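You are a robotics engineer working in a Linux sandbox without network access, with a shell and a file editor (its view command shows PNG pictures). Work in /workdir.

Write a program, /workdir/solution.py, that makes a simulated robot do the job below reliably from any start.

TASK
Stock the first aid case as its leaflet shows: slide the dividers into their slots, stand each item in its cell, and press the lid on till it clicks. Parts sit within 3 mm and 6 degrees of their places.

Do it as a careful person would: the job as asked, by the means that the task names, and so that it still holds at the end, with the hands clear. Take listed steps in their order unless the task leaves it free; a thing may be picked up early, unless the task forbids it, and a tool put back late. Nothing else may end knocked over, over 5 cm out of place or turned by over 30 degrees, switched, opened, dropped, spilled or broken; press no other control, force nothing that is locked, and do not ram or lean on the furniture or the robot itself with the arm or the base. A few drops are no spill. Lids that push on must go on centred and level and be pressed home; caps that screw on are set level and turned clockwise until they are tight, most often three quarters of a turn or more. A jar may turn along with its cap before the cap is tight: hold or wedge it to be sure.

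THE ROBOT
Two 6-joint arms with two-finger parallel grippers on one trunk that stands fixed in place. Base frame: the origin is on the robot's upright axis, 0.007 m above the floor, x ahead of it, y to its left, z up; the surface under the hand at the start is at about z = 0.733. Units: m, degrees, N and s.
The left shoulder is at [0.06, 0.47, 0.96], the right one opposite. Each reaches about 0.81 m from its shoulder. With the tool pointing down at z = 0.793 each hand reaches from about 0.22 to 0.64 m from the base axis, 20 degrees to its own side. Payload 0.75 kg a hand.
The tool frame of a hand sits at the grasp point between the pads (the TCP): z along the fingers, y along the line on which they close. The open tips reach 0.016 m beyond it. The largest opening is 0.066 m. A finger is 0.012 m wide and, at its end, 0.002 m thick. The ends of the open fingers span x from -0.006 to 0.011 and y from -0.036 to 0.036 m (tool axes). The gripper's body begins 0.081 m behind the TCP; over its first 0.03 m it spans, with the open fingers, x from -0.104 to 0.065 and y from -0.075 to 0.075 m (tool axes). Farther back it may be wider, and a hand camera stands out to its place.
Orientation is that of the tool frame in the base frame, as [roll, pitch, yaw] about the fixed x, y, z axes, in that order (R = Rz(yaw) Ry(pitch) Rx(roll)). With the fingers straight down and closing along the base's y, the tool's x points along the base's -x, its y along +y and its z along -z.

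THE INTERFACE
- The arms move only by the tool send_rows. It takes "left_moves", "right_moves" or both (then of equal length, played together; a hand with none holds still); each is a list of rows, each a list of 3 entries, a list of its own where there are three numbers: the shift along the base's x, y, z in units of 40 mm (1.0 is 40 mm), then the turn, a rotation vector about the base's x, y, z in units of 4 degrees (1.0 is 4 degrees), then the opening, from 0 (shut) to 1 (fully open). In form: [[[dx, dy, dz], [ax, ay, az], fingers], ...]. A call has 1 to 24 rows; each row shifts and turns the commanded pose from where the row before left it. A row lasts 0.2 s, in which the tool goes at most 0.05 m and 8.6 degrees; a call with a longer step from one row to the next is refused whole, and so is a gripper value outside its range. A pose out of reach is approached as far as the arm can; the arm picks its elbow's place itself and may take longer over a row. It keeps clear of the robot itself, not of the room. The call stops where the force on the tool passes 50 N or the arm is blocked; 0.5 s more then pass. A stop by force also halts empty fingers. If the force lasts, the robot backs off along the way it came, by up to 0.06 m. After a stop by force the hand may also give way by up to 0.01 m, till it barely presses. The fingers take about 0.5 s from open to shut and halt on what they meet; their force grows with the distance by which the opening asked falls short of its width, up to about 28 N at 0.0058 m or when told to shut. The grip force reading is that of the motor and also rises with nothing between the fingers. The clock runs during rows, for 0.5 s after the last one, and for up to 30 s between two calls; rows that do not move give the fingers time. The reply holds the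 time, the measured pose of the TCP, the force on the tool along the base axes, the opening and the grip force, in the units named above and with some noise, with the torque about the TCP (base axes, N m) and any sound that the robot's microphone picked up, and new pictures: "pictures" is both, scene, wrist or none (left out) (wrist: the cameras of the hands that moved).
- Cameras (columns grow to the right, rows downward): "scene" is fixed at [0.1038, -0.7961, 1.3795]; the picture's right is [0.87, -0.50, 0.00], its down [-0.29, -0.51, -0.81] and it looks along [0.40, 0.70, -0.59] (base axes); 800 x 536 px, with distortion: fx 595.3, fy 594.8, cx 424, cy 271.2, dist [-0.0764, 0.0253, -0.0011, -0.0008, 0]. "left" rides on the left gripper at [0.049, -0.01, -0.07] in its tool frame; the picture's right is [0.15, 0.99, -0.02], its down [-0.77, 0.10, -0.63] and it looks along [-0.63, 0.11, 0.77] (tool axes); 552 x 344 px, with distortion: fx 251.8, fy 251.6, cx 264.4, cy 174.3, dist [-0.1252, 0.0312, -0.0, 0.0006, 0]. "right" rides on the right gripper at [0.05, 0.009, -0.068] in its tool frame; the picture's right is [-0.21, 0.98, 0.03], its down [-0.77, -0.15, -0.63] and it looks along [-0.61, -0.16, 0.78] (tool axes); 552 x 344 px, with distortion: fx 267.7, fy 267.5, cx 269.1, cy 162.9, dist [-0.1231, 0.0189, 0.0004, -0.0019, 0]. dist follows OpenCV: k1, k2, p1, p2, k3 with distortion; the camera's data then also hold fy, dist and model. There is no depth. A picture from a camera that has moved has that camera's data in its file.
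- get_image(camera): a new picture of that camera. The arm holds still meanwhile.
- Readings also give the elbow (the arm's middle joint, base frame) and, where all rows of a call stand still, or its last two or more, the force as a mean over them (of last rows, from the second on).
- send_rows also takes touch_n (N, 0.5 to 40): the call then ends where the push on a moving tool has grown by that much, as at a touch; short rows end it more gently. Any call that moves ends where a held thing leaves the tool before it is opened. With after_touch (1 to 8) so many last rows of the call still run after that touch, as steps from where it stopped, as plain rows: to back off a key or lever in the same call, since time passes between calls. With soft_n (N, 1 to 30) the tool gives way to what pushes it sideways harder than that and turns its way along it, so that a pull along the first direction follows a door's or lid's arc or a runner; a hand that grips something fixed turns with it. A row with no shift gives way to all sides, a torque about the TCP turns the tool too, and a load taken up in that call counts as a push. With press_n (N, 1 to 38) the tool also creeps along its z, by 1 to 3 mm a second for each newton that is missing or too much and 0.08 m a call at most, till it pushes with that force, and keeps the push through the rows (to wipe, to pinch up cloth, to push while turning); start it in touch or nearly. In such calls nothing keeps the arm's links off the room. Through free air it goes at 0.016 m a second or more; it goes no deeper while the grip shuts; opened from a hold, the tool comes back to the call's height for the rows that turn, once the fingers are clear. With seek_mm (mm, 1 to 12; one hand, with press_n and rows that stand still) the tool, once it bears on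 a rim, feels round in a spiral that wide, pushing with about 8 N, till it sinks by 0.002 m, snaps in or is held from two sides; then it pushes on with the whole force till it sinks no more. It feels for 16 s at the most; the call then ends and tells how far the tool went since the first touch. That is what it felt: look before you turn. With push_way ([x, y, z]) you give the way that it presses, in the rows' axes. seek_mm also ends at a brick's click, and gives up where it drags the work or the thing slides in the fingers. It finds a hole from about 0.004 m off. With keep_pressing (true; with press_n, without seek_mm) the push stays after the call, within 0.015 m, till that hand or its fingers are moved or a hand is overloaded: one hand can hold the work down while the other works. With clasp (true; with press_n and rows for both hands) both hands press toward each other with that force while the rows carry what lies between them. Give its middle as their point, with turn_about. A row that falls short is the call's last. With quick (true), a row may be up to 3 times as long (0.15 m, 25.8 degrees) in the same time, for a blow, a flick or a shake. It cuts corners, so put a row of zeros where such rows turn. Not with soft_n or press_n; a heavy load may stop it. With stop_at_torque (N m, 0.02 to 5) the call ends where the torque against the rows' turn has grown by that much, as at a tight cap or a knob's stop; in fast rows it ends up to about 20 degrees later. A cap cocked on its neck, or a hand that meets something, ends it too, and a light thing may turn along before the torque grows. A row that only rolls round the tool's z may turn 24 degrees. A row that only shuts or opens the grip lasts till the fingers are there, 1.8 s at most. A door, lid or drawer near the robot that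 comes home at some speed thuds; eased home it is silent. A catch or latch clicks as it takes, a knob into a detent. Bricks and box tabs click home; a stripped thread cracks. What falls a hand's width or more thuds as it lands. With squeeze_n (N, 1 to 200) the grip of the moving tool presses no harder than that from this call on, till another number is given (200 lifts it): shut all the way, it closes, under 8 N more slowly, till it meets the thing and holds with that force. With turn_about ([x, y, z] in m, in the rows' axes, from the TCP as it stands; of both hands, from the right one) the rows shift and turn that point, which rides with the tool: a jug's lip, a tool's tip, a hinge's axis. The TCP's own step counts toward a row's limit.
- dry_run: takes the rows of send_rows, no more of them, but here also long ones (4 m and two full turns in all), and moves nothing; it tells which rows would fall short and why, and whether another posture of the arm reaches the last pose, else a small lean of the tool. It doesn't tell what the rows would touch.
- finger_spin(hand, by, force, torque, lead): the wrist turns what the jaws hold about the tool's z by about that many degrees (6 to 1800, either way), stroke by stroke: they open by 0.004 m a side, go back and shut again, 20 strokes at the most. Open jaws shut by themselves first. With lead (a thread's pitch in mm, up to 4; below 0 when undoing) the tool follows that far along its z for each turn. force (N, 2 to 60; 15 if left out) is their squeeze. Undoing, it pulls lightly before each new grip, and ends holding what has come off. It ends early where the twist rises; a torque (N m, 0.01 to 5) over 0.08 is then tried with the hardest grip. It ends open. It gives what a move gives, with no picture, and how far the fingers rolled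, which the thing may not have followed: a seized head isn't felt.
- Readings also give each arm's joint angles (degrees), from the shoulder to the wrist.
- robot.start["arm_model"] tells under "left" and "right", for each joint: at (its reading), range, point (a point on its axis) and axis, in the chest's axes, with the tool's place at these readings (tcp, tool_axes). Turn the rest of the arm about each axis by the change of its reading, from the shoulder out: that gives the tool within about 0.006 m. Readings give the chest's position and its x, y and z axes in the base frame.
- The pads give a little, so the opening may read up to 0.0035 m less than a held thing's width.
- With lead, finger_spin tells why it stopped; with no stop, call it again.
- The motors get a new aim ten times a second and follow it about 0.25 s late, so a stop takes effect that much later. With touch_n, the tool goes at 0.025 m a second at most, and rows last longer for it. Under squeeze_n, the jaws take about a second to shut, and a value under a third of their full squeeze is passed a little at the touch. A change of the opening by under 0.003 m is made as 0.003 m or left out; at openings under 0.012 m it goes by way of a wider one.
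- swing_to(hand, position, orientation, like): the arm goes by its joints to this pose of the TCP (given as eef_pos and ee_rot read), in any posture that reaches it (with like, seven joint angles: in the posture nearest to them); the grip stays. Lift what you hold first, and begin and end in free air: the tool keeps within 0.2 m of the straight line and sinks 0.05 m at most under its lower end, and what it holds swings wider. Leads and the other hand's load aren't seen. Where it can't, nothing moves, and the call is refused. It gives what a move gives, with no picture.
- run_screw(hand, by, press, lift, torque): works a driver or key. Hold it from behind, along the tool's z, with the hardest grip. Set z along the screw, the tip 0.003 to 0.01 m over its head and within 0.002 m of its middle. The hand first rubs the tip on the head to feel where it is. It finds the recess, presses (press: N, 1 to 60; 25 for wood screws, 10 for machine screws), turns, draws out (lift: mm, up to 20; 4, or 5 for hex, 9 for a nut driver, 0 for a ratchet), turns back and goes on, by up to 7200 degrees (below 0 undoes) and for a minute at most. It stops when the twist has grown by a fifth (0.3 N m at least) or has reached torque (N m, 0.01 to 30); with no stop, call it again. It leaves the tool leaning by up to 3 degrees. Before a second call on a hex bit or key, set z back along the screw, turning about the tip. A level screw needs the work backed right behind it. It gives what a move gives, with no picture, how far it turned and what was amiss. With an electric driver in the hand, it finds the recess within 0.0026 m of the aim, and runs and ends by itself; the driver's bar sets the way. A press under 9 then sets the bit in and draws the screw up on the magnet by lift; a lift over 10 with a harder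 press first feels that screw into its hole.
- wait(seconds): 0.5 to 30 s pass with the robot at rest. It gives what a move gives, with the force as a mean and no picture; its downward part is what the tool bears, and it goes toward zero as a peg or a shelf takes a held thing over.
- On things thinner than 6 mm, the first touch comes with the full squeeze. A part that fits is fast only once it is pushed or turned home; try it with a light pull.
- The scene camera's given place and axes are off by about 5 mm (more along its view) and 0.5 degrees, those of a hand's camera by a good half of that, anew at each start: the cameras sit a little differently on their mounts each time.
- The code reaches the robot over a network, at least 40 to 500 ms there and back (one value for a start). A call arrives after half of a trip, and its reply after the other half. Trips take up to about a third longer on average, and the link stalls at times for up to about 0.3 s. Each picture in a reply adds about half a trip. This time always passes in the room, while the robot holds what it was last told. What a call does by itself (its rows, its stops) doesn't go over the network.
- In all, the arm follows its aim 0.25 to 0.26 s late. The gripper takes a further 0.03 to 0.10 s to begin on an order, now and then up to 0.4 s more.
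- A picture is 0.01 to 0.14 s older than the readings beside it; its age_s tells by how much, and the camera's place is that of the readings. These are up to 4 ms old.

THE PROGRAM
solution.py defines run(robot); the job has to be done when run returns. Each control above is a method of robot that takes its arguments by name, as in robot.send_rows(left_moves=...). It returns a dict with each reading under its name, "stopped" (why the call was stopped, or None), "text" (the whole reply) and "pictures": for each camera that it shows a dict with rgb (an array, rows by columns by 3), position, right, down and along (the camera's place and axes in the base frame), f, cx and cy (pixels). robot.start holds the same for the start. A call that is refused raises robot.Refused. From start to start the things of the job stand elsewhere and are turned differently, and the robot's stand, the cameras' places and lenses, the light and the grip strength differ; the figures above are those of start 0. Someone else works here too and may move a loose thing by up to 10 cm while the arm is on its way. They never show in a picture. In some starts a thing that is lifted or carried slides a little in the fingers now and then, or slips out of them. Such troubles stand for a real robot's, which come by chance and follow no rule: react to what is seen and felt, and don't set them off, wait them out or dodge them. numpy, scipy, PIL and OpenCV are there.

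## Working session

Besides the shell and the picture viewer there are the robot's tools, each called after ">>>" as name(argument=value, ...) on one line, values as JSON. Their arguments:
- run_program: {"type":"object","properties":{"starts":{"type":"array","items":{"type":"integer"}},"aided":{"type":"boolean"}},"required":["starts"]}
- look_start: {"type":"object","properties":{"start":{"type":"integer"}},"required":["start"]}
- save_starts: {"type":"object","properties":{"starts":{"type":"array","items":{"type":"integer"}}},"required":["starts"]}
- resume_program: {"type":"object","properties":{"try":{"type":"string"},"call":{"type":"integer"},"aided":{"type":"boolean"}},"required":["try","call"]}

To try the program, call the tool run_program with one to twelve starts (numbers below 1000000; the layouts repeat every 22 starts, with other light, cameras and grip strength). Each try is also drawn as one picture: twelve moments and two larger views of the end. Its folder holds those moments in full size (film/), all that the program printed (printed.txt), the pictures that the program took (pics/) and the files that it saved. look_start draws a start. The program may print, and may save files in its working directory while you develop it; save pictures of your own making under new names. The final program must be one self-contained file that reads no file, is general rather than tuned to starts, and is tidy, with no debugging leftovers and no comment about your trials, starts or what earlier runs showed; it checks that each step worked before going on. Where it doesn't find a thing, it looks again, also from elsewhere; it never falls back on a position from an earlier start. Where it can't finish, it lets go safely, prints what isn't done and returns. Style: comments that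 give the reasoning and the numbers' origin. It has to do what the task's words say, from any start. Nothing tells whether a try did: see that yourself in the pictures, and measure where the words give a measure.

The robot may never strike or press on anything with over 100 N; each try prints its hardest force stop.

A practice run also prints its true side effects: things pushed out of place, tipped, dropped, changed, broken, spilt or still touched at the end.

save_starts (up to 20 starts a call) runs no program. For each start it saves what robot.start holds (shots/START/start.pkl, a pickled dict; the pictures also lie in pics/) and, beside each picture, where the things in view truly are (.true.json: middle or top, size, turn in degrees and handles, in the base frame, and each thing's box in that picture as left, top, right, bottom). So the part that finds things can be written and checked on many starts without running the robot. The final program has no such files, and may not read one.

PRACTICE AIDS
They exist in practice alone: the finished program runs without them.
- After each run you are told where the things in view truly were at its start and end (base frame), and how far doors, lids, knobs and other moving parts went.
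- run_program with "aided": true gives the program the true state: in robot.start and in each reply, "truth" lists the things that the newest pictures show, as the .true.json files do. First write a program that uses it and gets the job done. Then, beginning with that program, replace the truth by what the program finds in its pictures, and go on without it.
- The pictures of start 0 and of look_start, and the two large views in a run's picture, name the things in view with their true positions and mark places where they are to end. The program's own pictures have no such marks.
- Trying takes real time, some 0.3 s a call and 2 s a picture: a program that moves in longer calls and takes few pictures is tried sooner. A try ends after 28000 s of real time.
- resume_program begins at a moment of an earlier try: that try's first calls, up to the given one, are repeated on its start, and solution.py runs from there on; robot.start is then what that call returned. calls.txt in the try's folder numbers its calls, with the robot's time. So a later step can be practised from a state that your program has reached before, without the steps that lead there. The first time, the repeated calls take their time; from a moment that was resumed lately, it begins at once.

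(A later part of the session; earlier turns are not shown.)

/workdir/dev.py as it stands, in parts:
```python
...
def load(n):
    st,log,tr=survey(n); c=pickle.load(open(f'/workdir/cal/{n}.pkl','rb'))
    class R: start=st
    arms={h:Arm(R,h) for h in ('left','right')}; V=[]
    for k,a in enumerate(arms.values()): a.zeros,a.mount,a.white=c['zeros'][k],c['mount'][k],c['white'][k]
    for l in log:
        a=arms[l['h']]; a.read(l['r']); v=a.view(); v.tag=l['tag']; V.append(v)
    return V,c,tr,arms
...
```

>>> run_program(starts=[150,160,161,162,163,164,165,166], aided=true)

```text
start 150: the program ran to its end; ended at 2129 s after 674 calls; force stops 0; side effects: none; picture: runs/047_start150/film.png
truly, at the start (base frame, m): first aid case middle [0.498, 0.106, 0.767], turned -62.0 degrees; case divider middle [0.379, -0.151, 0.775], turned 102.0 degrees; case divider middle [0.403, -0.209, 0.775], turned 129.0 degrees; case divider middle [0.427, -0.291, 0.775], turned 111.0 degrees; case divider middle [0.444, -0.333, 0.775], turned 117.0 degrees; case divider middle [0.452, -0.155, 0.775], turned 119.0 degrees; case divider middle [0.459, -0.232, 0.775], turned 103.0 degrees; case divider middle [0.463, -0.258, 0.775], turned 98.0 degrees; case divider middle [0.524, -0.339, 0.775], turned 111.0 degrees; eye wash bottle middle [0.292, 0.314, 0.787], turned -23.0 degrees; burn gel jar middle [0.342, 0.498, 0.781], turned -1.0 degrees; bandage strip box middle [0.462, 0.318, 0.786], turned 46.0 degrees; gauze pad box middle [0.416, 0.51, 0.782], turned -106.0 degrees; elastic bandage middle [0.296, 0.469, 0.78]; exam glove box middle [0.441, 0.404, 0.784], turned 110.0 degrees; iodine bottle middle [0.347, 0.422, 0.788], turned -82.0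 degrees
truly, at the end (base frame, m): first aid case middle [0.367, 0.044, 0.767], turned -67.0 degrees; case divider middle [0.419, 0.012, 0.777], turned 113.0 degrees; case divider middle [0.306, 0.1, 0.777], turned 113.0 degrees; case divider middle [0.326, 0.054, 0.777], turned 113.0 degrees; case divider middle [0.381, 0.104, 0.777], turned -67.0 degrees; case divider middle [0.439, -0.035, 0.777], turned 113.0 degrees; case divider middle [0.335, 0.03, 0.777], turned 113.0 degrees; case divider middle [0.364, -0.039, 0.777], turned 113.0 degrees; case divider middle [0.4, 0.058, 0.777], turned 113.0 degrees; eye wash bottle middle [0.296, 0.122, 0.789], turned -43.0 degrees; burn gel jar middle [0.316, 0.076, 0.783], turned -59.0 degrees; bandage strip box middle [0.33, 0.042, 0.788], turned -67.0 degrees; gauze pad box middle [0.35, -0.005, 0.784], turned 113.0 degrees; elastic bandage middle [0.374, -0.063, 0.781]; exam glove box middle [0.366, 0.138, 0.786], turned 113.0 degrees; iodine bottle middle [0.39, 0.08, 0.79], turned -74.0 degrees
Trying again, as the elastic bandage has shifted in its cell.
The case is stocked and its lid has clicked home.
calls 674 cpu 561

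start 160: the program ran to its end; ended at 1036 s after 442 calls; force stops 0; side effects: none; picture: runs/047_start160/film.png
truly, at the start (base frame, m): first aid case middle [0.481, 0.113, 0.76], turned -85.0 degrees; case divider middle [0.287, -0.081, 0.768], turned 71.0 degrees; case divider middle [0.282, -0.163, 0.768], turned 89.0 degrees; case divider middle [0.281, -0.243, 0.768], turned 98.0 degrees; case divider middle [0.28, -0.291, 0.768], turned 89.0 degrees; case divider middle [0.343, -0.122, 0.768], turned 88.0 degrees; case divider middle [0.328, -0.149, 0.768], turned 83.0 degrees; case divider middle [0.354, -0.242, 0.768], turned 91.0 degrees; case divider middle [0.345, -0.279, 0.768], turned 98.0 degrees; eye wash bottle middle [0.311, 0.333, 0.78], turned 130.0 degrees; burn gel jar middle [0.401, 0.532, 0.774], turned 97.0 degrees; bandage strip box middle [0.416, 0.316, 0.779], turned 78.0 degrees; gauze pad box middle [0.478, 0.524, 0.775], turned -95.0 degrees; elastic bandage middle [0.328, 0.416, 0.774]; exam glove box middle [0.478, 0.402, 0.777], turned -177.0 degrees; iodine bottle middle [0.337, 0.529, 0.781], turned -128.0 degrees
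truly, at the end (base frame, m): first aid case middle [0.363, 0.056, 0.76], turned -9.0 degrees; case divider middle [0.319, 0.098, 0.77], turned 171.0 degrees; case divider middle [0.283, 0.032, 0.77], turned 172.0 degrees; case divider middle [0.357, 0.021, 0.77], turned 172.0 degrees; case divider middle [0.431, 0.009, 0.77], turned 172.0 degrees; case divider middle [0.418, 0.082, 0.77], turned 171.0 degrees; case divider middle [0.467, 0.074, 0.77], turned -9.0 degrees; case divider middle [0.369, 0.09, 0.77], turned 171.0 degrees; case divider middle [0.333, 0.024, 0.77], turned 171.0 degrees; eye wash bottle middle [0.258, 0.036, 0.782], turned 121.0 degrees; burn gel jar middle [0.308, 0.028, 0.776], turned 59.0 degrees; bandage strip box middle [0.345, 0.022, 0.781], turned 171.0 degrees; gauze pad box middle [0.395, 0.015, 0.777], turned 171.0 degrees; elastic bandage middle [0.457, 0.005, 0.775]; exam glove box middle [0.282, 0.104, 0.779], turned 171.0 degrees; iodine bottle middle [0.344, 0.093, 0.783], turned -167.0 degrees
The case is stocked and its lid has clicked home.
calls 442 cpu 90

start 161: the program ran to its end; ended at 1372 s after 504 calls; force stops 0; side effects: none; picture: runs/047_start161/film.png
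truly, at the start (base frame, m): first aid case middle [0.486, 0.11, 0.757], turned -78.0 degrees; case divider middle [0.34, -0.137, 0.765], turned 98.0 degrees; case divider middle [0.349, -0.2, 0.765], turned 98.0 degrees; case divider middle [0.366, -0.248, 0.765], turned 110.0 degrees; case divider middle [0.363, -0.35, 0.765], turned 80.0 degrees; case divider middle [0.412, -0.116, 0.765], turned 92.0 degrees; case divider middle [0.419, -0.173, 0.765], turned -90.0 degrees; case divider middle [0.422, -0.263, 0.765], turned 96.0 degrees; case divider middle [0.442, -0.302, 0.765], turned -87.0 degrees; eye wash bottle middle [0.294, 0.307, 0.777], turned 8.0 degrees; burn gel jar middle [0.276, 0.503, 0.771], turned 50.0 degrees; bandage strip box middle [0.48, 0.311, 0.776], turned 105.0 degrees; gauze pad box middle [0.461, 0.381, 0.772], turned -157.0 degrees; elastic bandage middle [0.303, 0.398, 0.77]; exam glove box middle [0.45, 0.499, 0.774], turned 61.0 degrees; iodine bottle middle [0.357, 0.515, 0.778], turned -106.0 degrees
truly, at the end (base frame, m): first aid case middle [0.391, 0.044, 0.757], turned 11.0 degrees; case divider middle [0.335, 0.069, 0.767], turned -169.0 degrees; case divider middle [0.483, 0.096, 0.767], turned -169.0 degrees; case divider middle [0.471, 0.023, 0.767], turned -169.0 degrees; case divider middle [0.373, 0.005, 0.767], turned -170.0 degrees; case divider middle [0.384, 0.078, 0.767], turned -169.0 degrees; case divider middle [0.434, 0.087, 0.767], turned 11.0 degrees; case divider middle [0.397, 0.009, 0.767], turned -169.0 degrees; case divider middle [0.323, -0.005, 0.767], turned 11.0 degrees; eye wash bottle middle [0.299, -0.011, 0.779], turned 31.0 degrees; burn gel jar middle [0.348, -0.001, 0.773],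 turned 60.0 degrees; bandage strip box middle [0.384, 0.005, 0.778], turned -169.0 degrees; gauze pad box middle [0.434, 0.016, 0.774], turned 11.0 degrees; elastic bandage middle [0.495, 0.026, 0.772]; exam glove box middle [0.298, 0.06, 0.776], turned 10.0 degrees; iodine bottle middle [0.36, 0.072, 0.78], turned 28.0 degrees
Trying again, as the iodine bottle has slipped from the fingers.
Trying again, as the burn gel jar is not where it was.
The case is stocked and its lid has clicked home.
calls 504 cpu 102

start 162: the program ran to its end; ended at 1469 s after 584 calls; force stops 0; side effects: none; picture: runs/047_start162/film.png
truly, at the start (base frame, m): first aid case middle [0.535, -0.004, 0.76], turned -99.0 degrees; case divider middle [0.342, -0.148, 0.767], turned 73.0 degrees; case divider middle [0.31, -0.232, 0.767], turned 87.0 degrees; case divider middle [0.297, -0.268, 0.767], turned 71.0 degrees; case divider middle [0.279, -0.34, 0.767], turned 73.0 degrees; case divider middle [0.401, -0.178, 0.767], turned 73.0 degrees; case divider middle [0.377, -0.211, 0.767], turned 91.0 degrees; case divider middle [0.376, -0.291, 0.767], turned 78.0 degrees; case divider middle [0.345, -0.37, 0.767], turned 71.0 degrees; eye wash bottle middle [0.495, 0.322, 0.779], turned -68.0 degrees; burn gel jar middle [0.572, 0.334, 0.773], turned -15.0 degrees; bandage strip box middle [0.522, 0.228, 0.778], turned 82.0 degrees; gauze pad box middle [0.638, 0.297, 0.774], turned 174.0 degrees; elastic bandage middle [0.505, 0.412, 0.773]; exam glove box middle [0.649, 0.387, 0.776], turned 89.0 degrees; iodine bottle middle [0.556, 0.275, 0.78], turned -50.0 degrees
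truly, at the end (base frame, m): first aid case middle [0.4, 0.057, 0.76], turned -106.0 degrees; case divider middle [0.434, 0.047, 0.769], turned 74.0 degrees; case divider middle [0.373, 0.091, 0.769], turned 74.0 degrees; case divider middle [0.388, 0.139, 0.769], turned 73.0 degrees; case divider middle [0.346, -0.006, 0.769], turned 74.0 degrees; case divider middle [0.447, 0.096, 0.769], turned 74.0 degrees; case divider middle [0.407, -0.049, 0.769], turned 74.0 degrees; case divider middle [0.421, 0.0, 0.769], turned 74.0 degrees; case divider middle [0.367, 0.066, 0.769], turned 74.0 degrees; eye wash bottle middle [0.394, 0.163, 0.781], turned -144.0 degrees; burn gel jar middle [0.38, 0.114, 0.775], turned -92.0 degrees; bandage strip box middle [0.37, 0.079, 0.78], turned 73.0 degrees; gauze pad box middle [0.356, 0.032, 0.776], turned 74.0 degrees; elastic bandage middle [0.339, -0.03, 0.774]; exam glove box middle [0.46, 0.131, 0.778], turned 74.0 degrees; iodine bottle middle [0.442, 0.071, 0.782], turned -173.0 degrees
Trying again, as the alcohol wipe box does not go into its cell.
Trying again, as the alcohol wipe box is not where it was.
Trying again, as the elastic bandage has shifted in its cell.
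The case is stocked and its lid has clicked home.
calls 584 cpu 153

start 163: the program ran to its end; ended at 1037 s after 446 calls; force stops 0; side effects: none; picture: runs/047_start163/film.png
truly, at the start (base frame, m): first aid case middle [0.557, -0.07, 0.765], turned -104.0 degrees; case divider middle [0.405, -0.236, 0.772], turned 75.0 degrees; case divider middle [0.348, -0.321, 0.772], turned 70.0 degrees; case divider middle [0.341, -0.349, 0.772], turned 68.0 degrees; case divider middle [0.303, -0.414, 0.772], turned 61.0 degrees; case divider middle [0.456, -0.293, 0.772], turned 72.0 degrees; case divider middle [0.402, -0.336, 0.772], turned 44.0 degrees; case divider middle [0.404, -0.379, 0.772], turned 59.0 degrees; case divider middle [0.38, -0.429, 0.772], turned 43.0 degrees; eye wash bottle middle [0.458, 0.302, 0.784], turned 55.0 degrees; burn gel jar middle [0.445, 0.247, 0.778], turned -148.0 degrees; bandage strip box middle [0.505, 0.123, 0.783], turned 70.0 degrees; gauze pad box middle [0.606, 0.223, 0.779], turned 157.0 degrees; elastic bandage middle [0.405, 0.17, 0.777]; exam glove box middle [0.599, 0.307, 0.781], turned 82.0 degrees; iodine bottle middle [0.485, 0.172, 0.785], turned -43.0 degrees
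truly, at the end (base frame, m): first aid case middle [0.418, 0.012, 0.765], turned -13.0 degrees; case divider middle [0.426, 0.045, 0.775], turned 167.0 degrees; case divider middle [0.41, -0.023, 0.775], turned 167.0 degrees; case divider middle [0.483, -0.04, 0.775], turned 167.0 degrees; case divider middle [0.386, -0.016, 0.775], turned 167.0 degrees; case divider middle [0.378, 0.057, 0.775], turned 167.0 degrees; case divider middle [0.524, 0.023, 0.774], turned 167.0 degrees; case divider middle [0.337, -0.004, 0.775], turned 166.0 degrees; case divider middle [0.475, 0.034, 0.775], turned 167.0 degrees; eye wash bottle middle [0.312, 0.0, 0.787], turned 116.0 degrees; burn gel jar middle [0.362, -0.012, 0.78], turned -160.0 degrees; bandage strip box middle [0.397, -0.02, 0.785], turned 167.0 degrees; gauze pad box middle [0.446, -0.031, 0.781], turned 167.0 degrees; elastic bandage middle [0.508, -0.045, 0.78]; exam glove box middle [0.34, 0.066, 0.783], turned 167.0 degrees; iodine bottle middle [0.401, 0.052, 0.787], turned 6.0 degrees
Trying again, as the cold spray can has slipped from the fingers.
The case is stocked and its lid has clicked home.
calls 446 cpu 103

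start 164: the program ran to its end; ended at 1058 s after 453 calls; force stops 0; side effects: none; picture: runs/047_start164/film.png
truly, at the start (base frame, m): first aid case middle [0.452, -0.003, 0.753], turned -101.0 degrees; case divider middle [0.285, -0.203, 0.76], turned 90.0 degrees; case divider middle [0.277, -0.279, 0.76], turned 84.0 degrees; case divider middle [0.274, -0.325, 0.76], turned 66.0 degrees; case divider middle [0.281, -0.389, 0.76], turned 99.0 degrees; case divider middle [0.354, -0.2, 0.76], turned 79.0 degrees; case divider middle [0.339, -0.268, 0.76], turned 91.0 degrees; case divider middle [0.342, -0.327, 0.76], turned 71.0 degrees; case divider middle [0.33, -0.414, 0.76], turned 84.0 degrees; eye wash bottle middle [0.408, 0.336, 0.772], turned 128.0 degrees; burn gel jar middle [0.317, 0.434, 0.766], turned 68.0 degrees; bandage strip box middle [0.397, 0.229, 0.771], turned 74.0 degrees; gauze pad box middle [0.491, 0.417, 0.767], turned -32.0 degrees; elastic bandage middle [0.331, 0.233, 0.765]; exam glove box middle [0.584, 0.322, 0.765], turned 78.0 degrees; iodine bottle middle [0.322, 0.358, 0.773], turned -131.0 degrees
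truly, at the end (base frame, m): first aid case middle [0.37, 0.032, 0.753], turned 38.0 degrees; case divider middle [0.428, 0.121, 0.762], turned 38.0 degrees; case divider middle [0.392, 0.004, 0.762], turned -142.0 degrees; case divider middle [0.451, 0.05, 0.762], turned -142.0 degrees; case divider middle [0.372, -0.011, 0.762], turned -142.0 degrees; case divider middle [0.309, 0.029, 0.762], turned -142.0 degrees; case divider middle [0.35, 0.06, 0.762], turned -142.0 degrees; case divider middle [0.389, 0.09, 0.762], turned -142.0 degrees; case divider middle [0.332, -0.041, 0.762], turned -142.0 degrees; eye wash bottle middle [0.312, -0.057, 0.774], turned 32.0 degrees; burn gel jar middle [0.353, -0.026, 0.768], turned 12.0 degrees; bandage strip box middle [0.383, -0.004, 0.773], turned 37.0 degrees; gauze pad box middle [0.422, 0.027, 0.769], turned 38.0 degrees; elastic bandage middle [0.47, 0.066, 0.767]; exam glove box middle [0.28, 0.006, 0.771], turned 38.0 degrees; iodine bottle middle [0.328, 0.044, 0.775], turned 165.0 degrees
The case is stocked and its lid has clicked home.
calls 453 cpu 94

start 165: the program ran to its end; ended at 1202 s after 489 calls; force stops 0; side effects: none; picture: runs/047_start165/film.png
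truly, at the start (base frame, m): first aid case middle [0.499, 0.023, 0.761], turned -94.0 degrees; case divider middle [0.305, -0.15, 0.768], turned 66.0 degrees; case divider middle [0.304, -0.202, 0.768], turned 86.0 degrees; case divider middle [0.268, -0.311, 0.768], turned 98.0 degrees; case divider middle [0.271, -0.351, 0.768], turned 81.0 degrees; case divider middle [0.353, -0.183, 0.768], turned 89.0 degrees; case divider middle [0.34, -0.251, 0.768], turned 97.0 degrees; case divider middle [0.349, -0.299, 0.768], turned 81.0 degrees; case divider middle [0.339, -0.345, 0.768], turned 89.0 degrees; eye wash bottle middle [0.492, 0.35, 0.781], turned -111.0 degrees; burn gel jar middle [0.421, 0.432, 0.775], turned -96.0 degrees; bandage strip box middle [0.543, 0.236, 0.78], turned 75.0 degrees; gauze pad box middle [0.554, 0.318, 0.776], turned 169.0 degrees; elastic bandage middle [0.393, 0.263, 0.774]; exam glove box middle [0.559, 0.394, 0.778], turned -88.0 degrees; iodine bottle middle [0.481, 0.411, 0.782], turned -114.0 degrees
truly, at the end (base frame, m): first aid case middle [0.36, 0.04, 0.761], turned 80.0 degrees; case divider middle [0.326, 0.047, 0.77], turned -100.0 degrees; case divider middle [0.335, 0.096, 0.77], turned -100.0 degrees; case divider middle [0.343, 0.145, 0.77], turned 80.0 degrees; case divider middle [0.38, -0.039, 0.77], turned -100.0 degrees; case divider middle [0.316, -0.002, 0.77], turned -100.0 degrees; case divider middle [0.389, 0.01, 0.77], turned -100.0 degrees; case divider middle [0.394, 0.035, 0.77], turned -100.0 degrees; case divider middle [0.408, 0.108, 0.77], turned -100.0 degrees; eye wash bottle middle [0.375, -0.063, 0.782], turned -149.0 degrees; burn gel jar middle [0.387, -0.016, 0.776], turned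 -148.0 degrees; bandage strip box middle [0.392, 0.023, 0.781], turned 79.0 degrees; gauze pad box middle [0.402, 0.071, 0.777], turned 80.0 degrees; elastic bandage middle [0.41, 0.134, 0.775]; exam glove box middle [0.311, -0.039, 0.779], turned -100.0 degrees; iodine bottle middle [0.321, 0.021, 0.783], turned -153.0 degrees
The case is stocked and its lid has clicked home.
calls 489 cpu 94

start 166: the program ran to its end; ended at 1272 s after 509 calls; force stops 0; side effects: none; picture: runs/047_start166/film.png
truly, at the start (base frame, m): first aid case middle [0.533, 0.135, 0.767], turned -82.0 degrees; case divider middle [0.4, -0.086, 0.775], turned 91.0 degrees; case divider middle [0.4, -0.137, 0.775], turned 93.0 degrees; case divider middle [0.395, -0.205, 0.775], turned 96.0 degrees; case divider middle [0.393, -0.263, 0.775], turned 99.0 degrees; case divider middle [0.454, -0.073, 0.775], turned 87.0 degrees; case divider middle [0.477, -0.157, 0.775], turned 92.0 degrees; case divider middle [0.474, -0.237, 0.775], turned 72.0 degrees; case divider middle [0.456, -0.297, 0.775], turned 83.0 degrees; eye wash bottle middle [0.434, 0.376, 0.787], turned -127.0 degrees; burn gel jar middle [0.465, 0.523, 0.781], turned 114.0 degrees; bandage strip box middle [0.543, 0.363, 0.786], turned -102.0 degrees; gauze pad box middle [0.529, 0.544, 0.782], turned 144.0 degrees; elastic bandage middle [0.368, 0.33, 0.781]; exam glove box middle [0.526, 0.43, 0.784], turned 102.0 degrees; iodine bottle middle [0.433, 0.478, 0.788], turned 38.0 degrees
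truly, at the end (base frame, m): first aid case middle [0.428, 0.049, 0.767], turned 2.0 degrees; case divider middle [0.377, 0.081, 0.777], turned -178.0 degrees; case divider middle [0.477, 0.085, 0.777], turned -178.0 degrees; case divider middle [0.355, 0.01, 0.777], turned -178.0 degrees; case divider middle [0.505, 0.016, 0.777], turned -178.0 degrees; case divider middle [0.427, 0.083, 0.777], turned -178.0 degrees; case divider middle [0.527, 0.087, 0.777], turned -178.0 degrees; case divider middle [0.404, 0.013, 0.777], turned -178.0 degrees; case divider middle [0.429, 0.013, 0.777], turned -178.0 degrees; eye wash bottle middle [0.329, 0.009, 0.789], turned -138.0 degrees; burn gel jar middle [0.379, 0.012, 0.783], turned 53.0 degrees; bandage strip box middle [0.418, 0.01, 0.788], turned -178.0 degrees; gauze pad box middle [0.467, 0.014, 0.784], turned -179.0 degrees; elastic bandage middle [0.529, 0.018, 0.782]; exam glove box middle [0.339, 0.081, 0.786], turned -177.0 degrees; iodine bottle middle [0.402, 0.082, 0.79], turned -7.0 degrees
The case is stocked and its lid has clicked home.
calls 509 cpu 104
```

```bash
cd /workdir; python3 t_lidshift.py 047 2>&1 | tail -12; grep -h FINAL runs/047_*/log.txt; python3 sm.py 047 2>&1 | cut -c1-170 | head -90
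```

```text
047_start150 case 0.0 mean (0.0,0.0) most eye (0.0,0.0) end ela 1.4 fails 0
047_start160 case 0.0 mean (0.0,-0.0) most eye (0.0,-0.2) end iod 1.2 fails 0
047_start161 case 3.9 mean (-0.0,-0.7) most ela (-0.9,-1.4) end exa 2.1 fails 0
047_start162 case 0.5 mean (0.1,-0.1) most exa (-0.6,0.8) end exa 2.2 fails 0
047_start163 case 0.2 mean (-0.1,-0.0) most ban (-0.3,0.8) end exa 1.3 fails 0
047_start164 case 1.1 mean (0.4,-0.2) most gau (0.5,-1.0) end ela 1.3 fails 0
047_start165 case 0.3 mean (-0.0,0.1) most eye (0.1,1.0) end ela 2.8 fails 0
047_start166 case 0.0 mean (-0.2,-0.4) most iod (-1.0,-1.0) end ban 3.1 fails 0
674 FINAL ela[1.4,0.1]
442 FINAL 
504 FINAL eye[-0.5,-2.2] ban[-1.5,-2.0] ela[-1.0,-1.6] exa[-1.0,-2.4] iod[-0.4,-1.9]
584 FINAL exa[-0.0,2.5]
446 FINAL 
453 FINAL 
489 FINAL eye[1.5,1.6] ela[1.5,3.1]
509 FINAL ban[1.1,-3.5]
== 047_start150
  27 missing ['lid'] | 
  27 SEARCH ['lid'] [258.2 351.6 933.5] | 
  30 SEARCH ['lid'] [526.2 -223.9 747.4] | 
  34 SEARCH ['lid'] [379.1 398.8 747.4] | 
  38 SEARCH ['lid'] [502.1 101.2 747.4] | 
  41 SEARCH ['lid'] [258.2 501.6 933.5] | 
  44 SEARCH ['lid'] [258.2 201.6 933.5] | 
  47 SEARCH ['lid'] [526.2 -73.9 747.4] | 
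  51 SEARCH ['lid'] [526.2 -373.9 747.4] | 
  54 SEARCH ['lid'] [379.1 548.8 747.4] | 
  58 SEARCH ['lid'] [379.1 248.8 747.4] | 
  120 SEARCH ['lid'] [360. 45.7 865.5] | divider r c2.2 L30
  124 SEARCH ['lid'] [524.7 -224.5 749.3] | divider r c2.2 L30
  128 SEARCH ['lid'] [380.6 393. 748.3] | divider r c2.2 L30
  132 SEARCH ['lid'] [372.5 40.7 748.2] | divider r c2.2 L30
  135 SEARCH ['lid'] [360. 195.7 865.5] | divider r c2.2 L30
  138 SEARCH ['lid'] [360. -104.3 865.5] | divider r c2.2 L30
  142 SEARCH ['lid'] [524.7 -74.5 749.3] | divider r c2.2 L30
  145 SEARCH ['lid'] [524.7 -374.5 749.3] | divider r c2.2 L30
  148 SEARCH ['lid'] [380.6 543. 748.3] | divider r c2.2 L30
  152 SEARCH ['lid'] [380.6 243. 748.3] | divider r c2.2 L30
  175 SEARCH ['lid'] [392.5 -5.7 866. ] | divider r c1.1 L20
  178 SEARCH ['lid'] [526. -225.5 750.2] | divider r c1.1 L20
  181 SEARCH ['lid'] [383.7 392.4 748. ] | divider r c1.1 L20
  185 SEARCH ['lid'] [373.1 40.7 748.2] | divider r c1.1 L20
  188 SEARCH ['lid'] [392.5 144.3 866. ] | divider r c1.1 L20
  191 SEARCH ['lid'] [392.5 -155.7 866. ] | divider r c1.1 L20
  195 SEARCH ['lid'] [526. -75.5 750.2] | divider r c1.1 L20
  198 SEARCH ['lid'] [526. -375.5 750.2] | divider r c1.1 L20
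  201 SEARCH ['lid'] [383.7 542.4 748. ] | divider r c1.1 L20
  205 SEARCH ['lid'] [383.7 242.4 748. ] | divider r c1.1 L20
  233 SEARCH ['lid'] [412.9 -35. 876.6] | divider r c0.6 L10
  236 SEARCH ['lid'] [526.1 -225.6 750.3] | divider r c0.6 L10
  239 SEARCH ['lid'] [383.5 392.7 748.2] | divider r c0.6 L10
  243 SEARCH ['lid'] [373.3 40.8 748.1] | divider r c0.6 L10
  246 SEARCH ['lid'] [412.9 115. 876.6] | divider r c0.6 L10
  249 SEARCH ['lid'] [412.9 -185. 876.6] | divider r c0.6 L10
  253 SEARCH ['lid'] [526.1 -75.6 750.3] | divider r c0.6 L10
  256 SEARCH ['lid'] [526.1 -375.6 750.3] | divider r c0.6 L10
  259 SEARCH ['lid'] [383.5 542.7 748.2] | divider r c0.6 L10
  263 SEARCH ['lid'] [383.5 242.7 748.2] | divider r c0.6 L10
  289 SEARCH ['lid'] [427.7 -80.1 876. ] | divider r c0.6 L5
  292 SEARCH ['lid'] [530.8 -224. 749.7] | divider r c0.6 L5
  409 SEAT elastic bandage [-1.2 -2.5 0.8 -0.3 -0. 0.7] s0.57 c0.86 | elastic b l c1.9 L15
  410 UNSEATED elastic bandage | elastic b l c1.9 L15
  512 in hand [-1.8 0.4 -0.2 0.1 8. 0.2 | alcohol w l c2.3 L25
  516 in hand [5.4 0. -0.2 0.3 -8.6 -0.4 | alcohol w l c2.3 L25
  520 SEAT alcohol wipe box [-3. 0.5 0.2 0.1 -0.8 -0.6] s0.84 c0.93 | alcohol w l c2.3 L25
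  522 UNSEATED alcohol wipe box | alcohol w l c2.3 L25
  619 SEAT elastic bandage [-3.7 -0.2 -0.4 0.3 -0.9 -0.1] s0.70 c0.82 | gauze pad l c0.7 L5
  621 UNSEATED elastic bandage | gauze pad l c0.7 L5
  621 MISHAP the elastic bandage has shifted in its cell | gauze pad l c0.7 L5
  674 FINAL ela[1.4,0.1] | 
== 047_start160
  442 FINAL | 
== 047_start161
  283 in hand [0.4 -0.3 -5.1 -0.4 0.1 -0.1 | exam glov l c0.5 L0
  284 in hand [-0.6 0.1 -4.5 0.1 1. 0.1 | exam glov l c0.5 L0
  284 SHIFTED | exam glov l c0.5 L0
  285 in hand [-0.5 -0. -4.5 -0. 0.6 -0.  | exam glov l c0.5 L0
  302 STOPPED stopped in row 12 (left hand): the held thing left the tool; the commanded pose is now the measured one | iodine bo l c0.5 L0
  302 TEXT heard: thud | iodine bo l c0.5 L0
  302 SHORT [-42.6 14.4 105.3 3.3 60.8 -41.6] | iodine bo l c0.5 L0
  304 MISHAP the iodine bottle has slipped from the fingers | iodine bo l c0.5 L0
  304 SEARCH ['iodine bottle'] [312.7 249.6 908.2] | iodine bo l c0.5 L0
  316 in hand [3.2 -0.4 -8.9 -0.6 -4.3 -0.4 | iodine bo l c0.7 L5
  405 fit before s0.13 c0.03 n127 | burn gel  l c0.8 L5
  405 MISHAP the burn gel jar is not where it was | burn gel  l c0.8 L5
  405 SEARCH ['burn gel jar'] [257.7 492.3 857.4] | burn gel  l c0.8 L5
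  466 SEAT eye wash bottle [0.2 2.3 -0.1 1.1 -0.3 0.2] s0.74 c0.48 | gauze pad l c1.1 L10
  504 FINAL eye[-0.5,-2.2] ban[-1.5,-2.0] ela[-1.0,-1.6] exa[-1.0,-2.4] iod[-0.4,-1.9] | 
== 047_start162
  366 fit held s0.38 c0.90 n202 | alcohol w l c3.2 L26
  367 fit held s0.43 c0.89 n200 | alcohol w l c3.2 L26
  371 MISHAP the alcohol wipe box does not go into its cell | alcohol w l c3.2 L26
  371 SET DOWN (624.0 206.2 741.6 y-31.2 t0.6) | alcohol w l c3.2 L26
  379 fit before s0.12 c0.81 n110 | alcohol w l c5.0 L35
  379 MISHAP the alcohol wipe box is not where it was | alcohol w l c5.0 L35
  381 SEARCH ['alcohol wipe box'] [614.8 211.1 863.9] | alcohol w l c5.0 L35
  405 SET DOWN (477.2 241.8 752.6 y-45.0 t90.0) | alcohol w l c9.9 L100
  424 CASE NOT SEEN | alcohol w l c4.7 L45
  429 CASE NOT SEEN | alcohol w l c4.7 L45
  515 SEAT elastic bandage [-0.8 5.7 -0.3 -0.5 0.1 1. ] s0.69 c0.97 | gauze pad l c1.0 L10
  515 SEAT cold spray can [-3.7 1.7 -0.5 -1.2 -1. 0.2] s0.66 c0.77 | gauze pad l c1.0 L10
  516 SEAT elastic bandage [-0.9 5. 0.6 -1. -0.3 1.2] s0.76 c0.97 | gauze pad l c1.0 L10
  516 SEAT cold spray can [-4.3 2.2 -0.7 -0.4 -0.1 -0.8] s0.72 c0.83 | gauze pad l c1.0 L10
  517 SEAT elastic bandage [-0.8 5. 0.5 -1. -0.3 3.1] s0.76 c0.95 | gauze pad l c1.0 L10
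  517 SEAT cold spray can [-4. 2.1 -0.9 -0.4 -0.2 -0.7] s0.77 c0.82 | gauze pad l c1.0 L10
  517 UNSEATED elastic bandage | gauze pad l c1.0 L10
```

```bash
cd /workdir && grep "fit lid" runs/047_start150/log.txt | sort -t s -k3 | awk '{print}' | sort -k9,9r | head -8 | cut -c1-120; for r in 160 161 162 163 164 165 166; do grep -m1 "fit lid" runs/047_start$r/log.txt; done; for r in 132 138 142 144 145 148 150 153; do grep -m1 "fit lid" runs/046_start$r/log.txt; done; echo; grep -A1 "SEAT elastic" runs/047_start165/log.txt | cut -c1-170; echo;  grep -A1 "SEAT bandage strip" runs/047_start166/log.txt | cut -c1-170
```

```text
295    fit lid (603.2 -197.4 750.7 y109.9 t0.0) s0.50 c1.00 n676
 22    fit lid (601.1 -196.2 750.5 y110.0 t0.0) s0.49 c1.00 n884
181    fit lid (603.0 -197.2 751.0 y109.9 t0.0) s0.48 c1.00 n667
181    fit lid (603.0 -197.2 751.0 y109.9 t0.0) s0.48 c1.00 n667
 34    fit lid (601.4 -196.1 750.5 y110.0 t0.0) s0.47 c1.00 n669
 34    fit lid (601.4 -196.1 750.5 y110.0 t0.0) s0.47 c1.00 n669
 34    fit lid (601.4 -196.1 750.5 y110.0 t0.0) s0.47 c1.00 n670
128    fit lid (602.4 -197.8 751.2 y109.7 t0.0) s0.47 c1.00 n665
 22    fit lid (473.6 -204.3 745.0 y87.7 t0.0) s0.71 c1.00 n844
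 22    fit lid (551.9 -204.6 739.3 y97.8 t0.0) s0.66 c0.99 n660
 22    fit lid (491.2 -306.8 741.0 y72.2 t0.0) s0.65 c1.00 n710
 22    fit lid (519.2 -424.1 745.1 y61.2 t0.0) s0.65 c1.00 n795
 22    fit lid (451.9 -333.2 733.6 y85.0 t0.0) s0.71 c1.00 n749
 22    fit lid (471.6 -279.8 744.1 y80.3 t0.0) s0.70 c1.00 n840
 22    fit lid (598.4 -182.4 747.8 y90.2 t0.0) s0.73 c1.00 n900
 22    fit lid (517.5 -310.0 735.5 y91.5 t0.0) s0.62 c1.00 n787
 22    fit lid (475.1 -203.5 742.9 y88.0 t0.0) s0.62 c1.00 n823
 22    fit lid (452.1 -333.8 734.7 y85.1 t0.0) s0.69 c1.00 n861
 22    fit lid (598.8 -181.3 748.7 y90.2 t0.0) s0.69 c1.00 n829
 22    fit lid (574.9 -96.4 741.7 y95.0 t0.0) s0.64 c1.00 n813
 22    fit lid (586.1 -202.2 735.9 y101.5 t0.0) s0.65 c0.99 n708
 22    fit lid (601.7 -196.5 750.2 y109.9 t0.0) s0.53 c1.00 n864
 23    fit lid (563.2 -117.5 746.6 y98.2 t0.0) s0.68 c1.00 n837

275    SEAT elastic bandage [ 0.2  1.5 -0.8  1.1 -0.4 -4.4] s0.63 c1.00
275    truth elastic bandage [100.3 -33.1  33. ] tilt None yaw -80 mine [100.2 -33.6  32.7] tilt 1.2 yaw 25.6
--
276    SEAT elastic bandage [ 0.1  2.4  0.1  1.7 -0.2 -5.5] s0.72 c1.00
276    truth elastic bandage [100.3 -33.1  33. ] tilt None yaw -80 mine [100.1 -32.7  33.6] tilt 1.7 yaw 24.5
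--
277    SEAT elastic bandage [-0.3  2.4 -0.6  2.2  0.4 -8.3] s0.76 c1.00
277    truth elastic bandage [100.3 -33.1  33. ] tilt None yaw -80 mine [ 99.7 -32.7  32.9] tilt 2.2 yaw 21.7
--
295    SEAT elastic bandage [ 0.6  1.  -0.4  0.2 -0.6 -4.6] s0.65 c0.98
295    truth elastic bandage [100.3 -33.1  33. ] tilt None yaw -80 mine [100.6 -34.1  33.1] tilt 0.7 yaw -4.6
--
463    SEAT elastic bandage [-0.3  2.2 -0.5 -0.1 -0.7 -1.8] s0.73 c0.99
463    truth elastic bandage [100.3 -33.1  33. ] tilt None yaw -80 mine [ 99.7 -32.9  33. ] tilt 0.7 yaw -1.8
--
464    SEAT elastic bandage [ 0.5  1.9 -0.6 -0.1 -0.8 -3.1] s0.75 c1.00
464    truth elastic bandage [100.3 -33.1  33. ] tilt None yaw -80 mine [100.5 -33.2  32.9] tilt 0.8 yaw -3.1

416    SEAT bandage strip box [-2.6  1.3 -0.4  0.3 -0.4  1.4] s0.73 c0.89
416    truth bandage strip box [-14.2 -35.5  39. ] tilt 0 yaw 1 mine [-15.1 -33.8  38.6] tilt 0.5 yaw 1.4
--
417    SEAT bandage strip box [-2.1 -1.1 -0.8  0.2 -0.8  1.4] s0.73 c0.89
417    truth bandage strip box [-14.2 -35.5  39. ] tilt 0 yaw 1 mine [-14.6 -36.2  38.2] tilt 0.8 yaw 1.4
--
418    SEAT bandage strip box [-2.2  0.3 -1.5  2.4 -0.2  2.4] s0.74 c0.88
418    truth bandage strip box [-14.2 -35.5  39. ] tilt 0 yaw 1 mine [-14.7 -34.8  37.5] tilt 2.4 yaw 2.4
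--
435    SEAT bandage strip box [-0.1 -0.4  0.5  0.6  0.1  0.1] s0.70 c0.85
435    truth bandage strip box [-11.3 -37.6  39. ] tilt 0 yaw 0 mine [-12.6 -35.5  39.5] tilt 0.6 yaw 0.1
--
477    SEAT bandage strip box [ 0.6 -1.1  0.5 -0.2 -0.6 -0.8] s0.69 c0.89
477    truth bandage strip box [-11.3 -37.6  39. ] tilt 0 yaw 0 mine [-11.9 -36.2  39.5] tilt 0.7 yaw -0.8
```

```bash
cd /workdir && cat t_place.py && python3 t_place.py 047 2>&1 | tail -22 && grep -n "def confirmed" -B14 -A22 src/20_vision.py
```

```text
"""t_place.py RUNS: for each placement of an item, the true offset (frame refined by the dividers) and what vision said -> place.pkl"""
import sys, glob, pickle, re, numpy as np
from scipy.spatial.transform import Rotation as Ro
DIV = np.array([(x, 35.1) for x in (-50, 0, 50, 100)] + [(x, -35.1) for x in (-75, -25, 0, 75)])
SEAT = dict(exa=(-87.5, 35.1), iod=(-25, 35.1), cot=(25, 35.1), col=(75, 35.1), alc=(112.5, 35.1), eye=(-100, -35.1), bur=(-50, -35.1), ban=(-12.5, -35.1), gau=(37.5, -35.1), ela=(100, -35.1))
def frame(T):
    c = [t for t in T if t['name'] == 'first aid case']
    if not c: return None
    c = c[0]; D = np.array([t['centre'][:2] for t in T if 'divider' in t['name']]) @ [1000, 1000j]; C = np.array(c['centre'][:2]) @ [1000, 1000j]
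    g = np.linspace(-.5, .5, 7); best = None
    for h in (0, 180):
        x, y, a = (v.ravel() for v in np.meshgrid(g, g, g)); o = C + x + 1j * y; r = np.exp(1j * np.radians(c['yaw'] + h + a))
        e = np.abs(((D - o[:, None]) / r[:, None])[..., None] - DIV @ [1, 1j]).min(2)
        w = np.exp(-np.minimum(e ** 2, 4).sum(1) / 2 / .45 ** 2)
        if best is None or w.sum() > best[0]: best = w.sum(), w @ o / w.sum(), w @ r / w.sum()
    return best[1], best[2] / abs(best[2])
def nums(l): return np.array(l[l.index('[') + 1:l.index(']')].split(), float)
if __name__ == '__main__':
  out = []
  for pat in sys.argv[1:]:
    for d in sorted(glob.glob(f'/workdir/runs/{pat}*')):
        try: L = open(d + '/log.txt').read().split('\n'); start, R = pickle.load(open(d + '/replies.pkl', 'rb'))
        except Exception: continue
        cur = None
        for l in L:
            w = l.split()
            if len(w) < 3: continue
            if w[1] == 'take': cur = dict(run=d.split('/')[-1], name=w[2][:3], side='left' if ' left ' in l else 'right', take=int(w[0]), seen=[], misses=[]) if w[2][:3] in SEAT else None
            elif cur and w[1] in ('feel', 'settle'): cur['misses'].append((int(w[0]), nums(l)))
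            elif cur and w[1] == 'weight': cur['release'] = int(w[0])
            elif cur and w[1] == 'gap': cur['gap'] = float(w[2]); cur['grip'] = int(w[0])
            elif w[1] == 'CHECKPOINT': cur = None
            elif cur and w[1] == 'SEAT':
                cur['seen'].append(nums(l)[:3])
                if len(cur['seen']) == 1:
                    def at(k):
                        T = R[k - 1][2].get('truth') or []; t = [t for t in T if t['name'][:3] == cur['name']]
                        return np.array(t[0]['centre']) * 1000 if t else None
                    F = frame(R[int(w[0]) - 1][2].get('truth') or [])
                    if F is None or at(int(w[0])) is None: continue
                    loc = lambda p: np.nan if p is None else (p[:2] @ [1, 1j] - F[0]) / F[1] - np.dot(SEAT[cur['name']], [1, 1j])
                    r = R[cur['release'] - 1][2]; M = Ro.from_euler('xyz', r[cur['side'] + '_ee_rot'], degrees=True).as_matrix()
                    cur.update(true=loc(at(int(w[0]))), before=loc(at(cur['release'])), yaxis=M[:2, 1] @ [1, 1j] / F[1], lean=np.degrees(np.arctan2(-M[2, 0], -M[2, 2])), miss=cur['misses'][-1][1][:2] @ [1, 1j] / F[1])
                    out.append(cur)
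  pickle.dump(out, open('/workdir/place.pkl', 'wb')); print(len(out))
62
189-                glare = (rgb * view.arm.white).max(1) > 245
190-                total, count = total + np.maximum(likeness(rgb[None], colour), 0.6 * glare).sum(), count + len(rgb)
191-        return total / count
192-
193-    @property
194-    def quality(self):
195-        return self.support * self.colouring
196-
197-    @property
198-    def evidence(self):
199-        """Also counts how much is in view, as any straight edge confirms a sliver of a big thing."""
200-        return (self.support - 0.25) * self.colouring * self.count
201-
202-    @property
203:    def confirmed(self):
204-        """Stray edges alone give a support of 0.2 to 0.4."""
205-        return self.support > 0.42 and self.colouring > 0.3 and self.quality > 0.24
206-
207-
208-def unlikelihood(amounts):
209-    return 0.015 * np.log1p(np.square(amounts)).sum(-1)
210-
211-
212-def best_fit(thing, views, others, freedom):
213-    """A fit that isn't caught by stray edges: a swarm of poses settles on ever less blurred ones."""
214-    starts = [np.zeros(6)]
215-    if outlines := outlines_of(thing, views, others):
216-        terms = np.concatenate([outline.terms for outline in outlines]) @ freedom
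217-        reach = int(np.clip(2 * np.linalg.norm(terms, axis=1).mean(), 8, 48))
218-        _, contrast, fitting = map(np.concatenate, zip(*(outline.edges(reach) for outline in outlines)))
219-        chance = np.random.default_rng(0)
220-        rows = chance.permutation(len(terms))[:250]
221-        terms, marks = terms[rows], np.pad(np.sqrt(fitting * np.minimum(contrast / 8, 1))[rows], ((0, 0), (9, 9)))
222-        swarms = chance.normal(size=(6, 200, 6)) * np.linspace(0.4, 1.4, 6)[:, None, None]
223-        for blur in np.geomspace(reach / 5, 0.8, 12):
224-            size = 2 * int(3 * blur) + 1
225-            hill = np.exp(-np.linspace(-1.5, 1.5, size) ** 2)[None] - 1
```

```bash
cd /workdir && sed -n '/^class Arm/,$p' src/30_arm.py
```

```text
class Arm(Drive):
    """An arm in true poses: its joints' zeros and its camera's mount are found from the pictures."""

    def __init__(self, robot, side):
        super().__init__(robot, side)
        self.sign = 1 if side == 'left' else -1
        self.zeros, self.white, self.mount = np.zeros(6), np.ones(3), None
        self.held = None                        # the part in the fingers, in the tool's frame
        self.tried = []                         # poses in which it has tried to hold the present part
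        self.ajar, self.clamp = OPEN, 0.0       # the fingers' gap before the last grip, and after it
        if robot.start['t'] > .5: return  #DEV
        self.view()

    def true_pose(self, angles):
        return self.chain.forward(angles + self.zeros)[0]

    @property
    def tool(self):
        return self.true_pose(self.angles)

    @property
    def home(self):
        """High and aside; what the hand holds stays upright."""
        return hand_pose((0.30, self.sign * 0.48, 1.05), 0, lean_of(self.tool) if self.held else -22 * DEG)

    def move(self, *goals, pace=0.035, **options):
        """Goes through the poses in straight lines, by `pace` a row. False if the robot stopped it."""
        legs = [self.chain.line(*ends, pace) for ends in zip((self.tool, *goals), goals)]
        moved = self.play(self.chain.angles(np.concatenate(legs)) - self.zeros, **options)
        if self.held and not moved:
            self.grip(self.held.squeeze)
        if self.held and self.gap < 0.5 * self.clamp:
            name, self.held = self.held.name, None
            self.bear(0)
            raise Mishap(f'the {name} has slipped from the fingers')
        return moved

    def cross(self, *goals, **options):
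        """A move through free air, where only a stalled shoulder should stop the arm."""
        if not self.move(*goals, **options):
            self.draw_in()
            raise Mishap(f'the {self.side} arm was stopped on its way')

    def miss(self, goal):
        """How far the fingers' ends are from where the pose has them: across, and upward."""
        x, y, z = carry(self.tool, TIP) - carry(goal, TIP)
        return np.array([np.hypot(x, y), z])

    def feel(self, goal, pace=0.008, **options):
        """A move that may meet something; the soft arm then stays behind, and the answer is False."""
        moved = self.move(goal, pace=pace, free=False, **options)
        note('      feel', mmdeg(step_to(goal, self.tool)))  #DEV
        return moved and np.all(self.miss(goal) < 6 * MM)

    def settle(self, goal, across, upward=3 * MM, free=True):
        """Where the arm has stopped too far off it takes new run-ups, since friction holds the joints."""
        for _ in range(4):
            if np.all(np.abs(self.miss(goal)) < (across, upward)) or not self.chain.reaches(goal):
                break
            self.move(raised(goal, 8 * MM), goal, pace=0.008, free=free)
            note('      settle', mmdeg(step_to(goal, self.tool)))  #DEV

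    def centre(self, goal, within):
        """Brings the fingers to rest on both sides of the pose, so that they won't push what they close on.

        The command jitters by half a mm from call to call, but friction holds a relaxed arm still.
        """
        for leeway in np.linspace(1, 2, 7):
            self.relax()
            note('      centre', mmdeg(step_to(goal, self.tool)), '%.1f' % (carry(inverse(goal) @ self.tool, TIP)[1] / MM))  #DEV
            if abs(carry(inverse(goal) @ self.tool, TIP)[1]) < leeway * within:
                break
            self.move(raised(goal, 8 * MM), goal, pace=0.008)

    def draw_in(self):
        """Far out, a heavy load can stall the shoulder. So the arm folds slowly, if need be wrist first."""
        for _ in range(5):
            before = self.angles
            if self.chain.lever(self.tool) < EASY_LEVER:
                return
            self.play(before + np.array([0, -7, 7, 0, 0, 0]) * DEG, free=False, stride=5 * MM)
            note('   draw in', self.angles / DEG, self.force, '%.3f' % self.chain.lever(self.tool))  #DEV
            if self.angles[1] > before[1] - 3 * DEG:
                self.play(self.angles + np.array([0, 0, -4, 0, 12, 0]) * DEG, free=False, stride=5 * MM)

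    def press(self, forces, until):
        """Pushes straight down with each of these forces in turn, till the condition holds."""
        angles = self.angles.copy()
        for force in forces:
            angles += SOFTNESS * (self.chain.forward(self.angles)[1][:3].T @ (self.force - force * UP))
            if until() or not self.play(angles, free=False, stride=4 * MM):
                break
            note('   press', force, self.force, self.tool[:3, 3] / MM)  #DEV
        self.relax()

    def relax(self):
        """Takes off the push, so that the arm doesn't spring on when it lets go."""
        self.way = np.zeros(6)
        self.play(self.angles, free=False, stride=0.01)

    def grip(self, squeeze):
        """Under a light squeeze the fingers creep, so this waits till they stand."""
        self.ajar, self.opening, before = self.opening or self.ajar, 0.0, np.inf
        while before - self.gap > 1.5 * MM:
            before = self.gap
            self.play([], free=False, squeeze_n=squeeze)

    def release(self):
        """Opens as far as before the grip."""
        if self.held: note('   weight %.2f' % self.lag.mean[-1])  #DEV
        self.held, self.opening = None, self.opening or self.ajar
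        self.bear(0)
        self.play([], free=False)

    @property
    def clicked(self):
        return 'snap' in self.heard or 'click' in self.heard

    def skin(self, *gaps, load=True):
        """Points on the hand, on its fingers at each of these gaps, and on its load."""
        wedge, root = make_fingers(0).solids[2:]
        finger = np.r_[skin_of((wedge,), 3 * MM), skin_of((root,), 7 * MM)]
        points = [(finger + [0, gap / 2, 0]) * [1, side, 1] for gap in gaps for side in (-1, 1)]
        points += [skin_of(HAND, 12 * MM), carry(self.mount, skin_of(CAMERA, 6 * MM))]
        if self.held and load:
            points.append(carry(self.held.frame, skin_of(self.held.solids, 10 * MM)))
        return np.concatenate(points)

    def view(self):
        """The picture that came with the last reply."""
        picture = self.reply['pictures'][self.side]
        if self.mount is None:
            axes = Rotation.from_matrix(np.transpose([picture[axis] for axis in ('right', 'down', 'along')]))
            self.mount = inverse(self.reading) @ pose(picture['position'], axes.as_matrix())
        self.last_view = View(self, picture)
        return self.last_view

    def find_mount(self, views):
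        """Corrects the camera's given place, some mm off, by where it sees the open fingers."""
        for view in views:
            view.refresh(tool=np.eye(4))
        guesses = [views[0].fingers.at(pose((x * MM, 0, z * MM))) for x in (-2, 2) for z in (-3, 3)]
        freedom = np.diag(spread(5 * MM, 0.2 * DEG))
        fit = max((Fit(guess, views, (), freedom, (24, 24, 12, 6, 3, 2)) for guess in guesses),
                  key=lambda fit: fit.support)
        if fit.support > 0.7:
            self.mount = inverse(fit.thing.frame) @ self.mount
        for view in views:
            view.refresh()
        return fit.support > 0.7
```

```bash
cd /workdir && python3 t_place.py 045 046 047 2>&1 | tail -1 && cat > t_budget.py <<'EOF'
import pickle, numpy as np
np.set_printoptions(precision=2, suppress=True)
P = pickle.load(open('place.pkl','rb'))
def ax(c, p):  # (other axis, closing axis)
    u = p['yaxis']/abs(p['yaxis']); r = c/u*1j; return np.array([r.real, r.imag])
def st(A):
    A = np.array(A); A = A[~np.isnan(A).any(1)]
    return 'n%3d mean %s sd %s' % (len(A), A.mean(0), A.std(0))
for run in ('045','046','047'):
    Q = [p for p in P if p['run'].startswith(run)]
    print(run, 'true', st([ax(p['true'],p) for p in Q]), '| miss', st([ax(p['miss'],p) for p in Q]), '| true-miss', st([ax(p['true']-p['miss'],p) for p in Q]))
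print('release', st([ax(p['true']-p['before'],p) for p in P]))
for n in sorted({p['name'] for p in P}):
    Q = [p for p in P if p['name']==n]
    print(n, 'true', st([ax(p['true'],p) for p in Q]), '| vision1 (case axes)', st([[(e:=p['seen'][0][:2]@[1,1j]-p['true']).real, e.imag, p['seen'][0][2]] for p in Q]))
for k in (1,2,3):
    Q = [p for p in P if len(p['seen'])>=3]
    print(k, st([[(e:=p['seen'][k-1][:2]@[1,1j]-p['true']).real, e.imag] for p in Q]))
EOF
python3 t_budget.py
```

```text
158
045 true n 43 mean [-0.27 -0.06] sd [0.9  0.91] | miss n 43 mean [-0.09  0.02] sd [0.48 0.58] | true-miss n 43 mean [-0.18 -0.09] sd [0.73 0.63]
046 true n 53 mean [-0.12 -0.12] sd [1.06 0.76] | miss n 53 mean [0.08 0.  ] sd [0.51 0.5 ] | true-miss n 53 mean [-0.2  -0.12] sd [0.85 0.67]
047 true n 62 mean [-0.23 -0.18] sd [0.83 0.88] | miss n 62 mean [ 0.06 -0.07] sd [0.42 0.41] | true-miss n 62 mean [-0.3  -0.11] sd [0.8  0.78]
release n158 mean [-0.04  0.04] sd [0.35 0.41]
ban true n 22 mean [-0.65 -0.19] sd [0.75 0.87] | vision1 (case axes) n 22 mean [-0.16  0.44 -0.12] sd [0.48 0.57 0.31]
bur true n 21 mean [ 0.48 -0.2 ] sd [0.79 0.83] | vision1 (case axes) n 21 mean [-0.2   0.35  0.08] sd [0.44 0.43 0.24]
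ela true n 30 mean [-0.86 -0.15] sd [1.02 1.04] | vision1 (case axes) n 30 mean [-0.37  0.14 -0.63] sd [0.82 0.94 0.47]
exa true n 21 mean [-0.26  0.12] sd [0.6  0.94] | vision1 (case axes) n 21 mean [ 0.58 -0.11 -0.26] sd [0.65 0.5  0.5 ]
eye true n 21 mean [ 0.06 -0.64] sd [0.63 0.69] | vision1 (case axes) n 21 mean [-0.05  0.47  0.12] sd [0.39 0.41 0.22]
gau true n 22 mean [-0.27  0.1 ] sd [0.98 0.57] | vision1 (case axes) n 22 mean [-0.17  0.03 -0.09] sd [0.52 0.53 0.51]
iod true n 21 mean [0.36 0.05] sd [0.64 0.61] | vision1 (case axes) n 21 mean [-0.15  0.01  0.05] sd [0.48 0.57 0.13]
1 n 15 mean [-0.18  0.15] sd [1.02 1.01]
2 n 15 mean [-0.03  0.15] sd [0.82 0.82]
3 n 15 mean [-0.31  0.11] sd [1.15 0.74]
```

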